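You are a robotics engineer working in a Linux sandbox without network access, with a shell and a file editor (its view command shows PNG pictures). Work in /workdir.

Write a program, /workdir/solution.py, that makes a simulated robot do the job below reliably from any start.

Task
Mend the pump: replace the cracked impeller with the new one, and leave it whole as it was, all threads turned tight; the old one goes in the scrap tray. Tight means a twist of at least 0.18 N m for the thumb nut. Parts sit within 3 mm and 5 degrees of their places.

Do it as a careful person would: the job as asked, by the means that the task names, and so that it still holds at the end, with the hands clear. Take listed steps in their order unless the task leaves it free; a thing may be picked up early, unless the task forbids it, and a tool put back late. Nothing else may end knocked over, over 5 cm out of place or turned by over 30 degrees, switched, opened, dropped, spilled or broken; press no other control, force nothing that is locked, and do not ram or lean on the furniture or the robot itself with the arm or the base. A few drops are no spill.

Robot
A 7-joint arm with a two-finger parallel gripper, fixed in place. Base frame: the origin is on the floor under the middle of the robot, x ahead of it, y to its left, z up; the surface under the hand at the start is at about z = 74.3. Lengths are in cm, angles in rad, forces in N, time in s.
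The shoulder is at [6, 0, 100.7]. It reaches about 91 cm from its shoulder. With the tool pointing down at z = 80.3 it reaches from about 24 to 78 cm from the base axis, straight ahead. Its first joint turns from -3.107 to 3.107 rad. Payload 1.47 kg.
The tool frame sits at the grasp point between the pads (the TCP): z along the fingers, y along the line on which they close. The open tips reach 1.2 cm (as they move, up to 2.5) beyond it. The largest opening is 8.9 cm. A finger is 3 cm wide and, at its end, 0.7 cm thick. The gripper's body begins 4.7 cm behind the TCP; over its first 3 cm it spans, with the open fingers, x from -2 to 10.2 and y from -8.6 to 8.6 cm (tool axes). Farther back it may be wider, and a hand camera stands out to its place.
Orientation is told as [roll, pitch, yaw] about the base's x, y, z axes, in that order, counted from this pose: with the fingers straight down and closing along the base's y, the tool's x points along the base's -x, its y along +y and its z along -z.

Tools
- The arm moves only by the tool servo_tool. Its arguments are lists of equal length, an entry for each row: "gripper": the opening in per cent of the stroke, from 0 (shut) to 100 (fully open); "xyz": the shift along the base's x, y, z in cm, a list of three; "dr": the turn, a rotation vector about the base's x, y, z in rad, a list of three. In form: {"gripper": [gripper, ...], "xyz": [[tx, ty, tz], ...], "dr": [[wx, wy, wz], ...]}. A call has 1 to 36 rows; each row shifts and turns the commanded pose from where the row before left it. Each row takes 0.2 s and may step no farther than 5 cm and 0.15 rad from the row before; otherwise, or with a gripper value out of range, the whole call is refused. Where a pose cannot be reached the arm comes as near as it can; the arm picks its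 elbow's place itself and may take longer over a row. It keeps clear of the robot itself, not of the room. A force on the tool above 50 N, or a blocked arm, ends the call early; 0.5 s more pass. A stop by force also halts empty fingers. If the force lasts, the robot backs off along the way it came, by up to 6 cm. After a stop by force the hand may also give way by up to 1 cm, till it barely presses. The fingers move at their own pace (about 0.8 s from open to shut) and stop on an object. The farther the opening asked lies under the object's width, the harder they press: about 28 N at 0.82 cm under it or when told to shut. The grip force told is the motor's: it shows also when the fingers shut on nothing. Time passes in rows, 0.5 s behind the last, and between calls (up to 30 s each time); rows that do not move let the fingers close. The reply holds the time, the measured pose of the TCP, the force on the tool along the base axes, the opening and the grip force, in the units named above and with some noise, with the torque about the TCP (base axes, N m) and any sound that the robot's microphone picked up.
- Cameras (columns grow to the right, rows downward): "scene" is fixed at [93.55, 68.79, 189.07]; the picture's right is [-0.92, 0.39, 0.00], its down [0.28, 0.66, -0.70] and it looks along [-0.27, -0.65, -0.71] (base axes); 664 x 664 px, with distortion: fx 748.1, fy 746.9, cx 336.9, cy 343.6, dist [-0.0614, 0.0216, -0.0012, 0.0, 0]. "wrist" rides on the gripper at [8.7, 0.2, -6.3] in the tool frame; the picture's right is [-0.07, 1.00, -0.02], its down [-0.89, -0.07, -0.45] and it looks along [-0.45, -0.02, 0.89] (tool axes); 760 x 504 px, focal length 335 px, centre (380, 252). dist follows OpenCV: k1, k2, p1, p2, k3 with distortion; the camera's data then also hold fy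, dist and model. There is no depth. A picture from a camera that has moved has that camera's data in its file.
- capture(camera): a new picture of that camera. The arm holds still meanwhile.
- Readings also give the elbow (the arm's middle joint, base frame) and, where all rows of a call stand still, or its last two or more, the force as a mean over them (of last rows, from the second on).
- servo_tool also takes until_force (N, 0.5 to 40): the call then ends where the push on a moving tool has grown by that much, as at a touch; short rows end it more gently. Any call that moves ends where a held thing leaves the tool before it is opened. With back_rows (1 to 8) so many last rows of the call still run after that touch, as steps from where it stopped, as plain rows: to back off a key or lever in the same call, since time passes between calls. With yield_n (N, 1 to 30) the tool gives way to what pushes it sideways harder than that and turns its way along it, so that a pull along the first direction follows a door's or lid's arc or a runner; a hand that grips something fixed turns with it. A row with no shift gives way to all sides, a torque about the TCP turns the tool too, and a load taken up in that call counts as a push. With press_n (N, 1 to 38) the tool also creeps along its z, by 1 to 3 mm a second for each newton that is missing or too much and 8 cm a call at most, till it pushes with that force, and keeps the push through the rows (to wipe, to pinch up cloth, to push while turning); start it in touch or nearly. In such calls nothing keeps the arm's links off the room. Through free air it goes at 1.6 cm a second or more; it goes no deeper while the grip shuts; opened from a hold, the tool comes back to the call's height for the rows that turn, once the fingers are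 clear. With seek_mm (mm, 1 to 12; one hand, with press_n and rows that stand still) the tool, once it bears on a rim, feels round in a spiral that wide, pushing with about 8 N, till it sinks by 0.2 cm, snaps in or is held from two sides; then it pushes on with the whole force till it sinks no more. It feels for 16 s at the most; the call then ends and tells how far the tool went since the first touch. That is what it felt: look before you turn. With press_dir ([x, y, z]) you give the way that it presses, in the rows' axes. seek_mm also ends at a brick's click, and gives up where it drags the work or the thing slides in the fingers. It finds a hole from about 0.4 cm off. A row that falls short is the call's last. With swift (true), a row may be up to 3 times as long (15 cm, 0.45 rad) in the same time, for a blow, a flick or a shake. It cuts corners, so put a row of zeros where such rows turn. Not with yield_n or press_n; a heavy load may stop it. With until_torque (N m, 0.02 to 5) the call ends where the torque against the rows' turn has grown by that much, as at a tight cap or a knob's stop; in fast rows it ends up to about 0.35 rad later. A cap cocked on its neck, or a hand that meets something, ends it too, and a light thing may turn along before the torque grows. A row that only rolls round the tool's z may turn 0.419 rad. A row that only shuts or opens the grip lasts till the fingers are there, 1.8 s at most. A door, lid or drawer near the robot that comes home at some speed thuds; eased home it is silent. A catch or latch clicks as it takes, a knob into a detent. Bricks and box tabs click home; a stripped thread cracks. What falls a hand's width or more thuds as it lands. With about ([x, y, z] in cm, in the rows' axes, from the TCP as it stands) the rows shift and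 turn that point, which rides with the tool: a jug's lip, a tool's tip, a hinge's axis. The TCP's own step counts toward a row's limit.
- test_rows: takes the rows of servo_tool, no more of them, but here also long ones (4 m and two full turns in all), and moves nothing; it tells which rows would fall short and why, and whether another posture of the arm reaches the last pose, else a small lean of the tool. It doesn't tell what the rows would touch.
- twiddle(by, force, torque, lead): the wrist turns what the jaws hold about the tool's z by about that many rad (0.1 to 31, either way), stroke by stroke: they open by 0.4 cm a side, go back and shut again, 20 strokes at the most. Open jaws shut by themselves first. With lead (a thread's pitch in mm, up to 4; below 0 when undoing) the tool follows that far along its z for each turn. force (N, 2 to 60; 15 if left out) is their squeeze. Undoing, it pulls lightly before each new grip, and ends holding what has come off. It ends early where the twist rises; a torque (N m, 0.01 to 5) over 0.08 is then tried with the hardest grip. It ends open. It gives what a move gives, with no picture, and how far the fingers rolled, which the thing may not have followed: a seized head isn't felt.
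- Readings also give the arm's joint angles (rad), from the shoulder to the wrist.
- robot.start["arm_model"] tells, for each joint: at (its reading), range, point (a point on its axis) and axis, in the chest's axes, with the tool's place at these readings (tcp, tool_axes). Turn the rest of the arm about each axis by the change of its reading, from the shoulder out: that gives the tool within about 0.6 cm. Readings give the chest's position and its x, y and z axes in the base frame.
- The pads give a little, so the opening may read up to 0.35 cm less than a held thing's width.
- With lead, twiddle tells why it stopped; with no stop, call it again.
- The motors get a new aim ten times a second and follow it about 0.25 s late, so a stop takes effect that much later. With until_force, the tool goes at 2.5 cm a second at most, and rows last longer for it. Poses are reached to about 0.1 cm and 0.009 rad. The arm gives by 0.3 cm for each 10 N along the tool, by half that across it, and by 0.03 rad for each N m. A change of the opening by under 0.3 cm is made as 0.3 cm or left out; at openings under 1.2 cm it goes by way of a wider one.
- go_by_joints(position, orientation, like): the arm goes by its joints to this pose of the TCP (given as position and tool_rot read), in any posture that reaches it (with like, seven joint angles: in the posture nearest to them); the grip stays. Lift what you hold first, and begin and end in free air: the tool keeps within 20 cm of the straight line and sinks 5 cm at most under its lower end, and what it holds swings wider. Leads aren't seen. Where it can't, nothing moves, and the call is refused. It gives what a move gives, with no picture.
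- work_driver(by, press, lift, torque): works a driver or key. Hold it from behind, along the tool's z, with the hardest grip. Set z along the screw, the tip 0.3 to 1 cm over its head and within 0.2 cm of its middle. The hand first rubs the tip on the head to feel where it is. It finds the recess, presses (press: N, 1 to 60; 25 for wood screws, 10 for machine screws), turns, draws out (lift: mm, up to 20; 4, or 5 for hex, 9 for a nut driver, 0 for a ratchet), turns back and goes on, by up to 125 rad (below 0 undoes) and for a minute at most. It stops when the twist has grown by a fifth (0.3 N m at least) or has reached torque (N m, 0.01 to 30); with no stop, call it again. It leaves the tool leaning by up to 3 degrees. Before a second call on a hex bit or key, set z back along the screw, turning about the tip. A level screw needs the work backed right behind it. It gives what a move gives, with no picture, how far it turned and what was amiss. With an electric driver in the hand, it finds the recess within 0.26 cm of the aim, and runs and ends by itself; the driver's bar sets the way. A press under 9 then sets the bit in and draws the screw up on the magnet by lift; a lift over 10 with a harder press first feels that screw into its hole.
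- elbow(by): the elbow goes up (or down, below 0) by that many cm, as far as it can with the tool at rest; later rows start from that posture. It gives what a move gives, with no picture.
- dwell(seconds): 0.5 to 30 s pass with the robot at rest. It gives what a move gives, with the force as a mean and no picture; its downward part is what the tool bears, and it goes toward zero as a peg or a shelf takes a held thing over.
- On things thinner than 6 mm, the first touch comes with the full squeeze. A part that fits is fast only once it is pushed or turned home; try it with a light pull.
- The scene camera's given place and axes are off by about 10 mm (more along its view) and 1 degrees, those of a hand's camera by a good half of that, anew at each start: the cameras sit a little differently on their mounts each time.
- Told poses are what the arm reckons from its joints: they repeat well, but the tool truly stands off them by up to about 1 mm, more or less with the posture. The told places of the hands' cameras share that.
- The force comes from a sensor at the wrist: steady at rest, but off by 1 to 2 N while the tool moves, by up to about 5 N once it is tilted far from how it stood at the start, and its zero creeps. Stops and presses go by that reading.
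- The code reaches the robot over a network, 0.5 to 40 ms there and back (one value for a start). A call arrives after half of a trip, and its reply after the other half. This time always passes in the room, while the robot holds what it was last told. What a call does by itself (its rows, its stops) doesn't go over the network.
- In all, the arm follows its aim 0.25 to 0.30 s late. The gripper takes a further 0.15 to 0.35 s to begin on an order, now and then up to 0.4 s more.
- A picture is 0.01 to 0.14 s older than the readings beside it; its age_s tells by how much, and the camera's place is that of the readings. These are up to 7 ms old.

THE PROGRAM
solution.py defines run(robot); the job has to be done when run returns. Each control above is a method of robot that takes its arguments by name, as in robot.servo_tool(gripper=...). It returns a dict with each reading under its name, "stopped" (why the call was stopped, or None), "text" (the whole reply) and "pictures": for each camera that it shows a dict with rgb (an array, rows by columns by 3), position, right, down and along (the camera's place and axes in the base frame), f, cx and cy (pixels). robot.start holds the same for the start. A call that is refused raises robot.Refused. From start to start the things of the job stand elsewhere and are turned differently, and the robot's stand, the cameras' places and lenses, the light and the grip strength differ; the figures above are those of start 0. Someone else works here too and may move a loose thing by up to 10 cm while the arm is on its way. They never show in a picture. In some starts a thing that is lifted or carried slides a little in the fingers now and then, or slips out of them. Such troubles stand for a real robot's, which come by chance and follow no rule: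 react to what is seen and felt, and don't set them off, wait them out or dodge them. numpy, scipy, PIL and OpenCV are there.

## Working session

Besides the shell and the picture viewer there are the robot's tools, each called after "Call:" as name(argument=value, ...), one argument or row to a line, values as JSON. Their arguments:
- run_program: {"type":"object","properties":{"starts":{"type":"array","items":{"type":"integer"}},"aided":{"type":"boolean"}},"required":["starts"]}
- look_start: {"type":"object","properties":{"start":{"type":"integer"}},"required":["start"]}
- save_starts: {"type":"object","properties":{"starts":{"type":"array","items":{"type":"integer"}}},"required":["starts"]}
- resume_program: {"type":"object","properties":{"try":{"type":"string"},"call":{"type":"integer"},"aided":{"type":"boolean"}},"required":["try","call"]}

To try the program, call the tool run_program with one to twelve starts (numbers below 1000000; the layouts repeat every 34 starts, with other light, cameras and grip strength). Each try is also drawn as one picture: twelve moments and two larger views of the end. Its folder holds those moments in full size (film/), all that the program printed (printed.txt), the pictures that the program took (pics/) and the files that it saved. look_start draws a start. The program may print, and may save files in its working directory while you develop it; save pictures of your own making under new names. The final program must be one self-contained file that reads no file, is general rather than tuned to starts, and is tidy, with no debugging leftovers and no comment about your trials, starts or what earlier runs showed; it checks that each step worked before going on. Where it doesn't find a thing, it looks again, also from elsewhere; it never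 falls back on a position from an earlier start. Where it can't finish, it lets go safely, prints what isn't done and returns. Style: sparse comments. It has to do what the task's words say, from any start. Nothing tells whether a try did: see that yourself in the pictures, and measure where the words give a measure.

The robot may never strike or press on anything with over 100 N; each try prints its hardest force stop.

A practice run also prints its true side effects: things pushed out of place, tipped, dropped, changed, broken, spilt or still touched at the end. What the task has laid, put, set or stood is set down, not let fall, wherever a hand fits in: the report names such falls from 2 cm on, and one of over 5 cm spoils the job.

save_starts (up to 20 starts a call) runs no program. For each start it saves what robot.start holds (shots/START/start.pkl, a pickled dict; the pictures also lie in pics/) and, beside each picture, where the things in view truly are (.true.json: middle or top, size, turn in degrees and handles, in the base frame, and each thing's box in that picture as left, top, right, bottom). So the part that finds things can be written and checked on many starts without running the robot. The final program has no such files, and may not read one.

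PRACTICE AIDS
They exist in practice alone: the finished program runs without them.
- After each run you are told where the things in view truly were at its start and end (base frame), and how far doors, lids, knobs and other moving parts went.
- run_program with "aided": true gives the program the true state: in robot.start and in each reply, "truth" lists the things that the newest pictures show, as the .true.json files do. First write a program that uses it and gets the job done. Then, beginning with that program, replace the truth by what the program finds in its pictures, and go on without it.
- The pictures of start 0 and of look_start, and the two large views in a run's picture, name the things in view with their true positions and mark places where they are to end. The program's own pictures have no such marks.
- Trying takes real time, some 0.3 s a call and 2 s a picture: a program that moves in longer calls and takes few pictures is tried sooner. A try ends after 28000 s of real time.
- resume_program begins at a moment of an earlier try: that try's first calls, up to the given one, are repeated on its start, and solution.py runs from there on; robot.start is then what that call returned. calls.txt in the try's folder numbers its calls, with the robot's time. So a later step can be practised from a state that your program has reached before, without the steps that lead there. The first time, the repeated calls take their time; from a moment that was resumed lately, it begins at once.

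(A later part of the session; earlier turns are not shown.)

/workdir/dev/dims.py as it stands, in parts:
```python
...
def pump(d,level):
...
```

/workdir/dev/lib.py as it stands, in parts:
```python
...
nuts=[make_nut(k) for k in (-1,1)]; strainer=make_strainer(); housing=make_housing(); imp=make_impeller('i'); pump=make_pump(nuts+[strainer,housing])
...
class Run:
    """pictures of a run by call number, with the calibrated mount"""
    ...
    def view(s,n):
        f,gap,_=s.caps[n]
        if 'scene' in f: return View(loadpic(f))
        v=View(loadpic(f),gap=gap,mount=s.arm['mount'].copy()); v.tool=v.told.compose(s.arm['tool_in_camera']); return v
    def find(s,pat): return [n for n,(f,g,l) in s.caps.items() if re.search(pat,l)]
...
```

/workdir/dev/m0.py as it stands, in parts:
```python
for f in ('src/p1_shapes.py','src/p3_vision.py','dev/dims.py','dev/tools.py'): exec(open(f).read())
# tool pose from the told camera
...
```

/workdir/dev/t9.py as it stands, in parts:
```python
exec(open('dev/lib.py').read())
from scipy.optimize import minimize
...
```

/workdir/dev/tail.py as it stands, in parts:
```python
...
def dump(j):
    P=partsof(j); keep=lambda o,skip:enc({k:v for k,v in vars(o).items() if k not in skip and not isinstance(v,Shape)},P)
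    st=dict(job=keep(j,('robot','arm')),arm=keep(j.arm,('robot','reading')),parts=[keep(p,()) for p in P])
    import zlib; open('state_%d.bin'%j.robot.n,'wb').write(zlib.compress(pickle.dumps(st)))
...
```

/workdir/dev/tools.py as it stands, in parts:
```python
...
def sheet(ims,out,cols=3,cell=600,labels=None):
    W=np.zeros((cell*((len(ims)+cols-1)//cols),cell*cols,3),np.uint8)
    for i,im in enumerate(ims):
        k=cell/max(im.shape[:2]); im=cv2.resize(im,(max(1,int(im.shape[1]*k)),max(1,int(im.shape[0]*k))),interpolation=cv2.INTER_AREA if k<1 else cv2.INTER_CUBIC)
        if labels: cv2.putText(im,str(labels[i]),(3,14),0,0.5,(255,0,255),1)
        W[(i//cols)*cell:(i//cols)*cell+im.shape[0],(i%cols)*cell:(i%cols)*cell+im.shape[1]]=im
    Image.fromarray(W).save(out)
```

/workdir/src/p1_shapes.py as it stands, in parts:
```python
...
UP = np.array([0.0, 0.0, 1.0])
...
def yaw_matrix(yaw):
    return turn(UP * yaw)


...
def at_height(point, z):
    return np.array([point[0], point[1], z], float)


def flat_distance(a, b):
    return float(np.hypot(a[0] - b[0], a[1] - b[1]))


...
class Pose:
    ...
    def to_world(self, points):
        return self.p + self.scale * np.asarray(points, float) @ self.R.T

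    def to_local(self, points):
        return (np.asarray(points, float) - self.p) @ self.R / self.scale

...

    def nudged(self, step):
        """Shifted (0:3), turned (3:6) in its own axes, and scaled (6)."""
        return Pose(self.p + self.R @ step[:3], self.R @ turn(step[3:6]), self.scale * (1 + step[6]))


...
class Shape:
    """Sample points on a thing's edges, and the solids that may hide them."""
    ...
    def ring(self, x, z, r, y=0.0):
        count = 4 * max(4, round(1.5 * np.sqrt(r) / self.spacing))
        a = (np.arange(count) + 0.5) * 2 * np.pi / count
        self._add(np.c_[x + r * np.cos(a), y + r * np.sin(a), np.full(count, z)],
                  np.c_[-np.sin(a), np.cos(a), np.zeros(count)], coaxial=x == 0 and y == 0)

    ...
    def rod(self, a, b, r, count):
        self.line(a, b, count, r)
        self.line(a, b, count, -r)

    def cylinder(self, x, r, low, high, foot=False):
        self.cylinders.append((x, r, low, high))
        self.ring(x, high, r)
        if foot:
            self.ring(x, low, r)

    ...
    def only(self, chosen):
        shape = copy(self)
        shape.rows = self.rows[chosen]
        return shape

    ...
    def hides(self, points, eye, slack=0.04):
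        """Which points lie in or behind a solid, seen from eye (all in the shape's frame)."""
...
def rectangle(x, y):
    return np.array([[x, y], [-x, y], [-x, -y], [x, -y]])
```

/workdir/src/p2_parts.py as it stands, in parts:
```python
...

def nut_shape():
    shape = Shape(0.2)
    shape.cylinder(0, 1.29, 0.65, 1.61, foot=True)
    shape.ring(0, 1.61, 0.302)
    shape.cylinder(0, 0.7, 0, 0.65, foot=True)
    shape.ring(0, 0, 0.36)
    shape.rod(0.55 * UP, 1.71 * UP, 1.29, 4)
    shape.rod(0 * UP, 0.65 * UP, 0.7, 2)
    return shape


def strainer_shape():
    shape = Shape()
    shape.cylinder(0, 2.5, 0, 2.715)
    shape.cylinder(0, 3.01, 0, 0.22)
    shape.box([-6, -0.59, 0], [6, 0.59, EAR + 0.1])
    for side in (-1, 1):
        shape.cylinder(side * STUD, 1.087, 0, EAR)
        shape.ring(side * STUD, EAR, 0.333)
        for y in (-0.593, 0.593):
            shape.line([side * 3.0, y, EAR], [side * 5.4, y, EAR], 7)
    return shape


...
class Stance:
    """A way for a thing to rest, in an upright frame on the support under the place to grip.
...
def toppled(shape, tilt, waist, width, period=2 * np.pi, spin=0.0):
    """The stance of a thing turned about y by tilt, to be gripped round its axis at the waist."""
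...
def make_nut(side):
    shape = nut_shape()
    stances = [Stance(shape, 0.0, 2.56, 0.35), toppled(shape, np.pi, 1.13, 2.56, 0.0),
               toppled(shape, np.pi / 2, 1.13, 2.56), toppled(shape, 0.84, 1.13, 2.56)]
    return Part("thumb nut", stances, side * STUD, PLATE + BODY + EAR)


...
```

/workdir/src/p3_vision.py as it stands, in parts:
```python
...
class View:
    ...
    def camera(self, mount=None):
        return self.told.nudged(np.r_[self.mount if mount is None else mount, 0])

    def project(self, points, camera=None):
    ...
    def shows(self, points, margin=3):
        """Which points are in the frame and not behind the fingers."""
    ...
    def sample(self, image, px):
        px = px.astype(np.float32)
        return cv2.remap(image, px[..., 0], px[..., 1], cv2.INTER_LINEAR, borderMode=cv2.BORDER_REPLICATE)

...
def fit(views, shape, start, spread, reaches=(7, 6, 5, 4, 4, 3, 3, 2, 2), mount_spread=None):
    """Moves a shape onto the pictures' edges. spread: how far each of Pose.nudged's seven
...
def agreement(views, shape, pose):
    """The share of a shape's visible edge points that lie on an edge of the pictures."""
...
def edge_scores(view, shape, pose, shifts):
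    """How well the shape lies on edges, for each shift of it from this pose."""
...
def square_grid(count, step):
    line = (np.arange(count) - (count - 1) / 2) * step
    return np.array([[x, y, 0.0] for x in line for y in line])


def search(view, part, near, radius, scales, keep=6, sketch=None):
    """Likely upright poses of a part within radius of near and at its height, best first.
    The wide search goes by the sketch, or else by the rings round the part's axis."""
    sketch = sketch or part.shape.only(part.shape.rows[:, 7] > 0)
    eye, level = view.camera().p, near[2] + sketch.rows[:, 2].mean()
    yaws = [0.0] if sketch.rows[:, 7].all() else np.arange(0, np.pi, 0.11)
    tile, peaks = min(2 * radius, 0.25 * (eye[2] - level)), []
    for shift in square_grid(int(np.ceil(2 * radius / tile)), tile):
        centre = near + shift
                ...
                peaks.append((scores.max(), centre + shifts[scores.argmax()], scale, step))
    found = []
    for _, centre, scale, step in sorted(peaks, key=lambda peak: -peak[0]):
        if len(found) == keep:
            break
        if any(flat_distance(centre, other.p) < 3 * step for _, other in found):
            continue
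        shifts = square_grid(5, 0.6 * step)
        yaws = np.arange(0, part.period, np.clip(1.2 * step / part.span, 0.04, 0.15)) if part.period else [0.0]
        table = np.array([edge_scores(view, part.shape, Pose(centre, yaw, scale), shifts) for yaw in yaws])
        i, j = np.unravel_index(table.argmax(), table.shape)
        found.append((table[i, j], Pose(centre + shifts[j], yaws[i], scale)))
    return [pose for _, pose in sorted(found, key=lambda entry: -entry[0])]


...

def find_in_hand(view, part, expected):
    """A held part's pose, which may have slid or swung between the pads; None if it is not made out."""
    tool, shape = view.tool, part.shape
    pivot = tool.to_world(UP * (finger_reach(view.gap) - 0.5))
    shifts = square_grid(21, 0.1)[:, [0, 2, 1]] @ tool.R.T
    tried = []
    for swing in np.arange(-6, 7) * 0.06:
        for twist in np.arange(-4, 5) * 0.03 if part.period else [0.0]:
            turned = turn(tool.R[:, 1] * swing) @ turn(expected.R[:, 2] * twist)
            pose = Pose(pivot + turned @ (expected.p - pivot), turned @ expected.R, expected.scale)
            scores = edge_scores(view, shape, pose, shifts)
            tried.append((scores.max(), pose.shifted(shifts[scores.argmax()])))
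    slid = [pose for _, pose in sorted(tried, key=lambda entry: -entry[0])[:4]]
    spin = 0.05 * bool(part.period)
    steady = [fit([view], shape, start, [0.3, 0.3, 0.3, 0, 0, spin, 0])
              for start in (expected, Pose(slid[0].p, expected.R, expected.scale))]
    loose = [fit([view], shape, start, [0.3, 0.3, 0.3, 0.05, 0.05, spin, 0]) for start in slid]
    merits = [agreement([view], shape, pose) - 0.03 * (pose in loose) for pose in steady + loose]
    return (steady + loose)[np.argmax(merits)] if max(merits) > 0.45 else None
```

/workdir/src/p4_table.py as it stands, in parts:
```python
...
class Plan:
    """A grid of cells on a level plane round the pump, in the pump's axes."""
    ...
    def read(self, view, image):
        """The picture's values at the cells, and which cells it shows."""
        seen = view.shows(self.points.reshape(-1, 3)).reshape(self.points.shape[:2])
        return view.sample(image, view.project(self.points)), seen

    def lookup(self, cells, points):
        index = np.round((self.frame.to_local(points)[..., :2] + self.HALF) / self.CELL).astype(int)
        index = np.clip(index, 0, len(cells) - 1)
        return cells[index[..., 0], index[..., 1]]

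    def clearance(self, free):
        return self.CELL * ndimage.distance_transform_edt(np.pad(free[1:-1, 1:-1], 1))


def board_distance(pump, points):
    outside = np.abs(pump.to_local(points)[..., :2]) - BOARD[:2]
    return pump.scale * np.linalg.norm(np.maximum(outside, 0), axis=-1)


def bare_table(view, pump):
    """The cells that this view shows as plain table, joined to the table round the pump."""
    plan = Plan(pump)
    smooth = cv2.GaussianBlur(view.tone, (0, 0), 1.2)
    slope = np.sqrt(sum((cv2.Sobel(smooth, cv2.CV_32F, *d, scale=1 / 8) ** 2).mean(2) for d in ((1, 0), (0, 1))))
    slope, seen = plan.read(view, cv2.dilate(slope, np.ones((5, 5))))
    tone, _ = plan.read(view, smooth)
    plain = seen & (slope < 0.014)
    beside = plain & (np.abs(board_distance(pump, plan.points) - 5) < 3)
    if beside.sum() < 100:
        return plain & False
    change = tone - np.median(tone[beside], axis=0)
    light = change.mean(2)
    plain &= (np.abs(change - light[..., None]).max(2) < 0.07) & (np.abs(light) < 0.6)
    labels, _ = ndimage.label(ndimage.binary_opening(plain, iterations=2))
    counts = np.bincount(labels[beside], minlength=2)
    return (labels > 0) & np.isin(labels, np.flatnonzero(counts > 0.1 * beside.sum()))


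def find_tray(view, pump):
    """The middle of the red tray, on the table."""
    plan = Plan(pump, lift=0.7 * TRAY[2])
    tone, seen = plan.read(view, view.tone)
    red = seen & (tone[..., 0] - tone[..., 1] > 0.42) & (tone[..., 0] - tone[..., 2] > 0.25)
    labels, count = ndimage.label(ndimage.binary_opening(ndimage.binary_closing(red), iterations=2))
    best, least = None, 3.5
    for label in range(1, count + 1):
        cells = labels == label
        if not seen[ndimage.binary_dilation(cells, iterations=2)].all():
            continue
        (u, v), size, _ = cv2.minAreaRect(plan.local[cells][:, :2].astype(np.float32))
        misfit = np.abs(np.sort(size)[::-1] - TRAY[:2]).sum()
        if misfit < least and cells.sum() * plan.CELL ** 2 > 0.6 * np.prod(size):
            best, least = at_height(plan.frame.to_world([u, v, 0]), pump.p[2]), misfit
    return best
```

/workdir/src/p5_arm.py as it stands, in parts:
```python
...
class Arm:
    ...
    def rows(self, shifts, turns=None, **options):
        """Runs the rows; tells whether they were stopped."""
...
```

View /workdir/v/a.png

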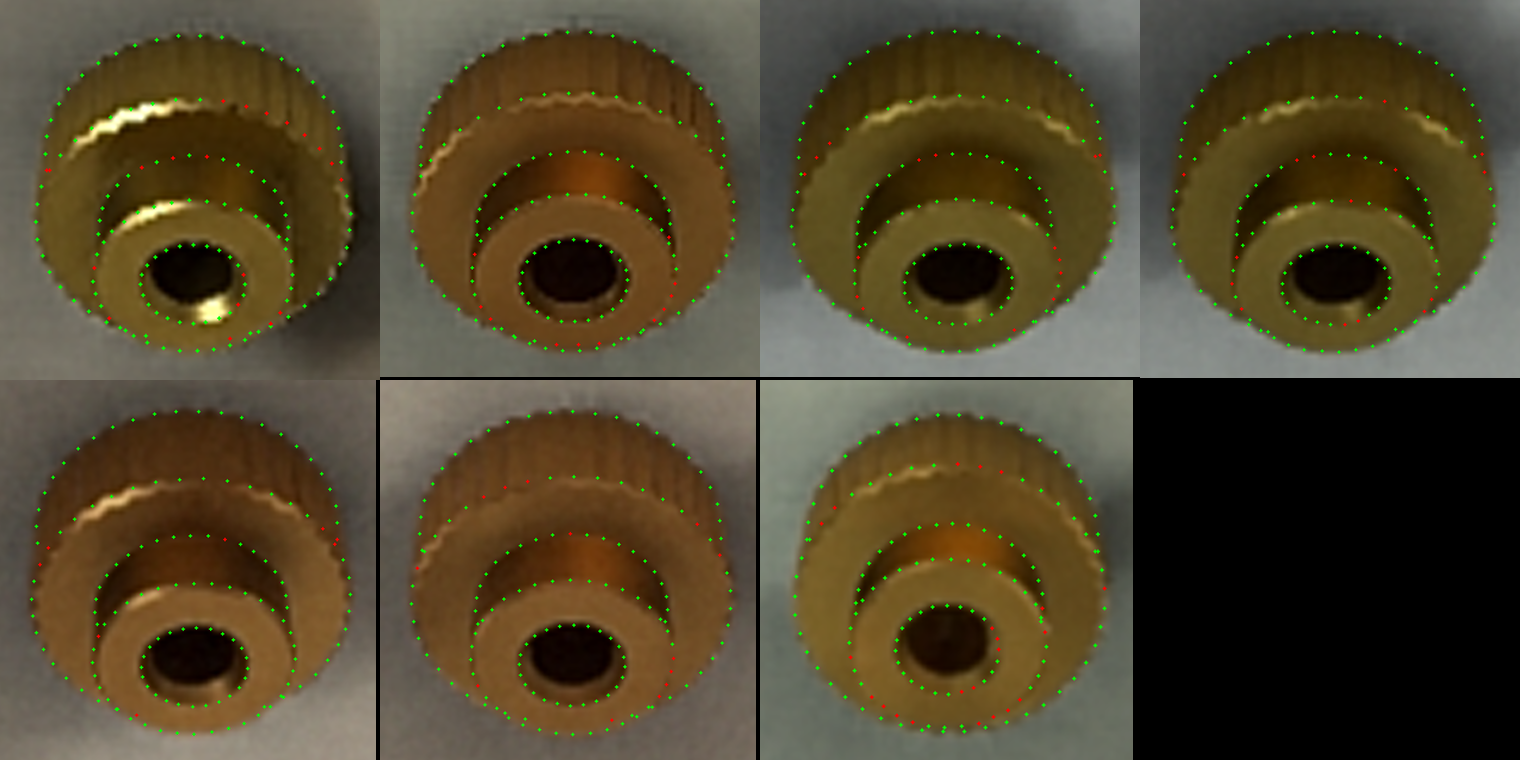

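```bash
cd /workdir && python - <<'E'
s=open('src/p2_parts.py').read()
a=s.index('def nut_shape'); b=s.index('def strainer_shape')
s=s[:a]+'''def nut_shape():
    shape = Shape(0.2)
    shape.cylinder(0, 1.295, 0.65, 1.59, foot=True)
    shape.ring(0, 1.61, 0.302)
    shape.rod(0.55 * UP, 1.7 * UP, 1.295, 4)
    shape.cylinder(0, 0.79, 0.03, 0.61, foot=True)
    shape.ring(0, 0, 0.41)
    shape.rod(0 * UP, 0.6 * UP, 0.79, 2)
    return shape


'''+s[b:]
s=s.replace('toppled(shape, 0.84,','toppled(shape, 0.89,')
open('src/p2_parts.py','w').write(s)

s=open('src/p3_vision.py').read()
a=s.index('def search('); b=s.index('def find_in_hand')
s=s[:a]+'''def search(view, stance, near, radius, scales, keep, sketch=None, allowed=None):
    """Likely poses of a stance within radius of near and at its height. The wide search
    goes by the sketch, or else by the rings round an upright axis, and where allowed."""
    rings = stance.shape.rows[:, 7] > 0
    sketch = sketch or (Stance(stance.shape.only(rings), 0.0) if rings.any() else stance)
    yaws = np.arange(0, sketch.period, min(1.4 / sketch.span, 0.42)) if sketch.period else [0.0]
    eye, level = view.camera().p, near[2] + sketch.shape.rows[:, 2].mean()
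    tile, peaks = min(2 * radius, max(0.25 * (eye[2] - level), 1)), []
    for shift in square_grid(int(np.ceil(2 * radius / tile)), tile):
        centre = near + shift
        px = view.project(at_height(centre, level))
        if np.linalg.norm(shift) > radius + tile / 2 or (np.abs(px - view.size / 2) > view.size / 2 + 30).any():
            continue
        step = max(2.2 * np.linalg.norm(at_height(centre, level) - eye) / view.focal[0], 0.06)
        shifts = square_grid(int(np.ceil(tile / step)), step)
        if allowed:
            shifts = shifts[allowed(at_height(centre, level) + shifts)]
        for scale in scales if len(shifts) else []:
            for yaw in yaws:
                scores = edge_scores(view, sketch.shape, Pose(centre, yaw, scale), shifts)
                peaks.append((scores.max(), centre + shifts[scores.argmax()], scale, step))
    found = []
    for _, centre, scale, step in sorted(peaks, key=lambda peak: -peak[0]):
        if len(found) == keep:
            break
        if any(flat_distance(centre, other.p) < 3 * step for other in found):
            continue
        shifts = square_grid(5, 0.6 * step)
        yaws = np.arange(0, stance.period, np.clip(1.2 * step / stance.span, 0.04, 0.15)) if stance.period else [0.0]
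        table = np.array([edge_scores(view, stance.shape, Pose(centre, yaw, scale), shifts) for yaw in yaws])
        i, j = np.unravel_index(table.argmax(), table.shape)
        found.append(Pose(centre + shifts[j], yaws[i], scale))
    return found


def turned_right(views, stance, pose):
    """Of the turns that look alike, the one that the telling detail bears out."""
    return max((pose.spun(alias) for alias in stance.aliases), key=lambda other: agreement(views, stance.detail, other))


def colours(view, points):
    """Two hue values and, counting less, the brightness at each point."""
    red, green, blue = view.sample(view.tone, view.project(points)[None])[0].T
    return np.c_[1.5 * (red - green), green - blue, 0.2 * green]


def colours_inside(view, shape, pose):
    points = shape.rows[:, :3]
    points = pose.to_world(0.75 * points + 0.25 * points.mean(0))
    return colours(view, points)[view.shows(points)]


def likeness(seen, colour):
    return 1 / (1 + (np.linalg.norm(seen - colour, axis=-1) / 0.3) ** 4)


'''+s[b:]
s=s.replace('def find_in_hand(view, part, expected)','def find_in_hand(view, stance, expected)').replace('view.tool, part.shape','view.tool, stance.shape').replace('part.period','stance.period')
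open('src/p3_vision.py','w').write(s)

s=open('src/p1_shapes.py').read()
s=s.replace('''    def nudged(''','''    def spun(self, angle):
        return Pose(self.p, self.R @ yaw_matrix(angle), self.scale)

    def nudged(''')
open('src/p1_shapes.py','w').write(s)
E
cat > dev/t10.py <<'E'
# reference poses of the dropped parts in run 21, from all views together
exec(open('dev/lib.py').read())
from multiprocessing import Pool
def one(s):
    r=Run(21,s); ns=r.find('^(lookout|round)'); V=[r.view(n) for n in ns]; plan=Plan(r.pump); on=plan.clearance(~r.job['bare'])<5; out=[]
    S=[r.view(n) for n in list(r.caps)[:8]]
    for part in (nuts[0],imp,strainer,housing):
        C=[]
        for v in V[-3:]+V[:1]:
            for st in part.stances:
                def allowed(p): 
                    ok=plan.lookup(on,p)
                    if part in (nuts[0],imp): ok&=colours(v,p)[:,1]+0.5*colours(v,p)[:,0]>0.3
                    return ok
                for p in search(v,st,r.pump.p,50,(r.pump.scale,),5,allowed=allowed):
                    p=fit([v],st.shape,p,[1,1,0.1,0,0,0.2*bool(st.period),0])
                    if agreement([v],st.shape,p)<0.5: continue
                    W=[w for w in V if not pump.shape.hides(r.pump.to_local([p.p+UP]),r.pump.to_local(w.camera().p))[0]] or V
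                    p=fit(W,st.shape,p,[1,1,0.1,0,0,0.2*bool(st.period),0],(3,2,2)); C.append((agreement(W,st.shape,p),part.stances.index(st),p))
        K=[]
        for c in sorted(C,key=lambda c:-c[0]):
            if all(flat_distance(c[2].p,k[2].p)>2 for k in K): K.append(c)
        for a,i,p in K[:2 if part in (nuts[0],imp) else 1]:
            if a>0.5: out.append((part.name,a,i,p.p,p.yaw))
    return out
SS=(0,2,4,8,9,11,12,14,16,17,18,25)
t=time.time()
with Pool() as P: R=dict(zip(SS,P.map(one,SS)))
pickle.dump(R,open('dev/rest21.pkl','wb'))
for s in SS: print(s,' | '.join('%s%d %.2f (%.0f,%.0f)'%(n[:1],i,a,*p[:2]) for n,a,i,p,y in R[s]))
print(time.time()-t)
E
nproc; OMP_NUM_THREADS=1 OPENBLAS_NUM_THREADS=1 python dev/t10.py
```

```text
2
0 t3 0.50 (95,-18) | i0 0.77 (60,-1) | i0 0.75 (65,3) | s0 0.78 (51,-12)
2 t0 0.76 (57,-24) | t1 0.72 (44,-34) | i0 0.81 (39,-25) | i1 0.77 (30,-23) | s1 0.73 (28,-31) | h0 0.76 (54,-31)
4 t0 0.81 (46,-53) | t1 0.79 (52,-39) | i0 0.82 (20,-54) | i0 0.81 (13,-58) | s0 0.83 (37,-39) | h0 0.81 (56,-43)
8 t1 0.69 (70,-2) | t1 0.68 (76,-5) | i0 0.74 (65,-13) | i0 0.73 (70,-10) | s0 0.76 (48,-24) | h0 0.71 (69,-27)
9 t1 0.79 (66,-24) | t0 0.62 (67,-6) | i0 0.82 (68,-5) | i1 0.72 (73,-9) | s0 0.84 (43,-10) | h0 0.80 (58,-14)
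11 t0 0.82 (53,-12) | t1 0.81 (67,0) | i0 0.84 (48,-22) | i1 0.52 (80,-30)
12 t3 0.58 (64,-50) | t3 0.58 (22,-67) | i0 0.84 (55,-32) | i1 0.64 (62,-23) | s0 0.82 (37,-26) | h0 0.77 (46,-38)
14 t0 0.81 (59,1) | t0 0.76 (61,-8) | i0 0.80 (66,3) | i0 0.77 (72,4) | s0 0.82 (51,-2) | h0 0.78 (69,-11)
16 t3 0.68 (65,-13) | t3 0.53 (67,-53) | i0 0.74 (47,-34) | i1 0.71 (37,-45) | s0 0.77 (53,-12) | h0 0.71 (71,-6)
17 t1 0.73 (62,-8) | t1 0.71 (75,-16) | i0 0.73 (66,2)
18 t0 0.89 (48,-14) | t1 0.85 (76,-15) | i0 0.87 (69,-11) | i1 0.69 (60,-6) | s0 0.84 (52,-21) | h0 0.83 (65,-23)
25 t0 0.74 (69,-26) | t0 0.64 (65,-21) | i0 0.69 (41,-32) | i1 0.66 (38,-34) | s0 0.75 (49,-18) | h0 0.55 (69,-15)
89.11911940574646
```

```bash
cd /workdir && grep -h "^< grip" runs/020_*/log.txt | awk '{print $3,$4,$5}' | sed 's/ in//' | sort | uniq -c; python - <<'E'
s=open('src/p4_table.py').read()
a=s.index('def bare_table'); b=s.index('def find_tray')
s=s[:a]+'''def plain_cells(view, pump):
    """The cells that this view shows as plain table joined to that round the pump, and all that it shows."""
    plan = Plan(pump)
    smooth = cv2.GaussianBlur(view.tone, (0, 0), 1.2)
    slope = np.sqrt(sum((cv2.Sobel(smooth, cv2.CV_32F, *d, scale=1 / 8) ** 2).mean(2) for d in ((1, 0), (0, 1))))
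    slope, seen = plan.read(view, cv2.dilate(slope, np.ones((5, 5))))
    tone, _ = plan.read(view, smooth)
    plain = seen & (slope < 0.014)
    beside = plain & (np.abs(board_distance(pump, plan.points) - 5) < 3)
    if beside.sum() < 100:
        return plain & False, seen & False
    change = tone - np.median(tone[beside], axis=0)
    light = change.mean(2)
    plain &= (np.abs(change - light[..., None]).max(2) < 0.07) & (np.abs(light) < 0.6)
    labels, _ = ndimage.label(ndimage.binary_opening(plain, iterations=2))
    counts = np.bincount(labels[beside], minlength=2)
    return (labels > 0) & np.isin(labels, np.flatnonzero(counts > 0.1 * beside.sum())), seen


'''+s[b:]
s=s.replace('''    tone, _ = plan.read(view, smooth)
''','''    tone, _ = plan.read(view, smooth)
    tower = Shape()
    tower.cylinder(0, 7.0, 0, 17.0)
    seen &= ~tower.hides(pump.to_local(plan.points).reshape(-1, 3), pump.to_local(view.camera().p)).reshape(seen.shape)
''')
s=s.replace('"""The middle of the red tray, on the table."""','"""The pose of the red tray, with x along its length."""')
s=s.replace('(u, v), size, _ = cv2','(u, v), size, angle = cv2')
s=s.replace('''            best, least = at_height(plan.frame.to_world([u, v, 0]), pump.p[2]), misfit
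''','''            yaw = pump.yaw + np.radians(angle + 90 * (size[0] < size[1]))
            best, least = Pose(at_height(plan.frame.to_world([u, v, 0]), pump.p[2]), yaw), misfit
''')
open('src/p4_table.py','w').write(s)
E
cat > /tmp/a.py <<'E'
exec(open('dev/lib.py').read())
ims=[];L=[]
for s in (3,5,7,13,10,11,12,14,15,16,17,18):
    r=Run(20,s); plan=Plan(r.pump); V=[r.view(n) for n in list(r.caps)[:8]]
    pl,se=np.sum([plain_cells(v,r.pump) for v in V],0)
    xs=np.arange(105,0,-0.4); ys=np.arange(25,-80,-0.4)
    P=np.dstack([*np.meshgrid(xs,ys,indexing='ij'),np.full((len(xs),len(ys)),r.pump.p[2])])
    a=plan.lookup(pl,P); b=plan.lookup(se,P); im=np.zeros(a.shape+(3,),np.uint8)
    im[b>0]=60; im[a>0]=(255,0,0); im[a>0.35*b]=(255,200,0); im[a>0.5*b]=(0,170,0)
    px=lambda p:(int((25-p[1])/0.4),int((105-p[0])/0.4))
    t=next((t for t in (find_tray(v,r.pump) for v in V[::-1]) if t),None)
    if t: cv2.polylines(im,[np.array([px(t.to_world([*q,0])) for q in rectangle(6,3)])],True,(255,0,255))
    cv2.circle(im,px([6,0]),int(72/0.4),(0,0,255),1)
    ims.append(im);L.append(s)
sheet(ims,'v/a.png',cols=6,cell=263,labels=L)
E
python /tmp/a.py
```

```text
      9 cracked impeller True
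     30 housing True
     18 new impeller True
     29 strainer True
      5 thumb nut False
     45 thumb nut True
```

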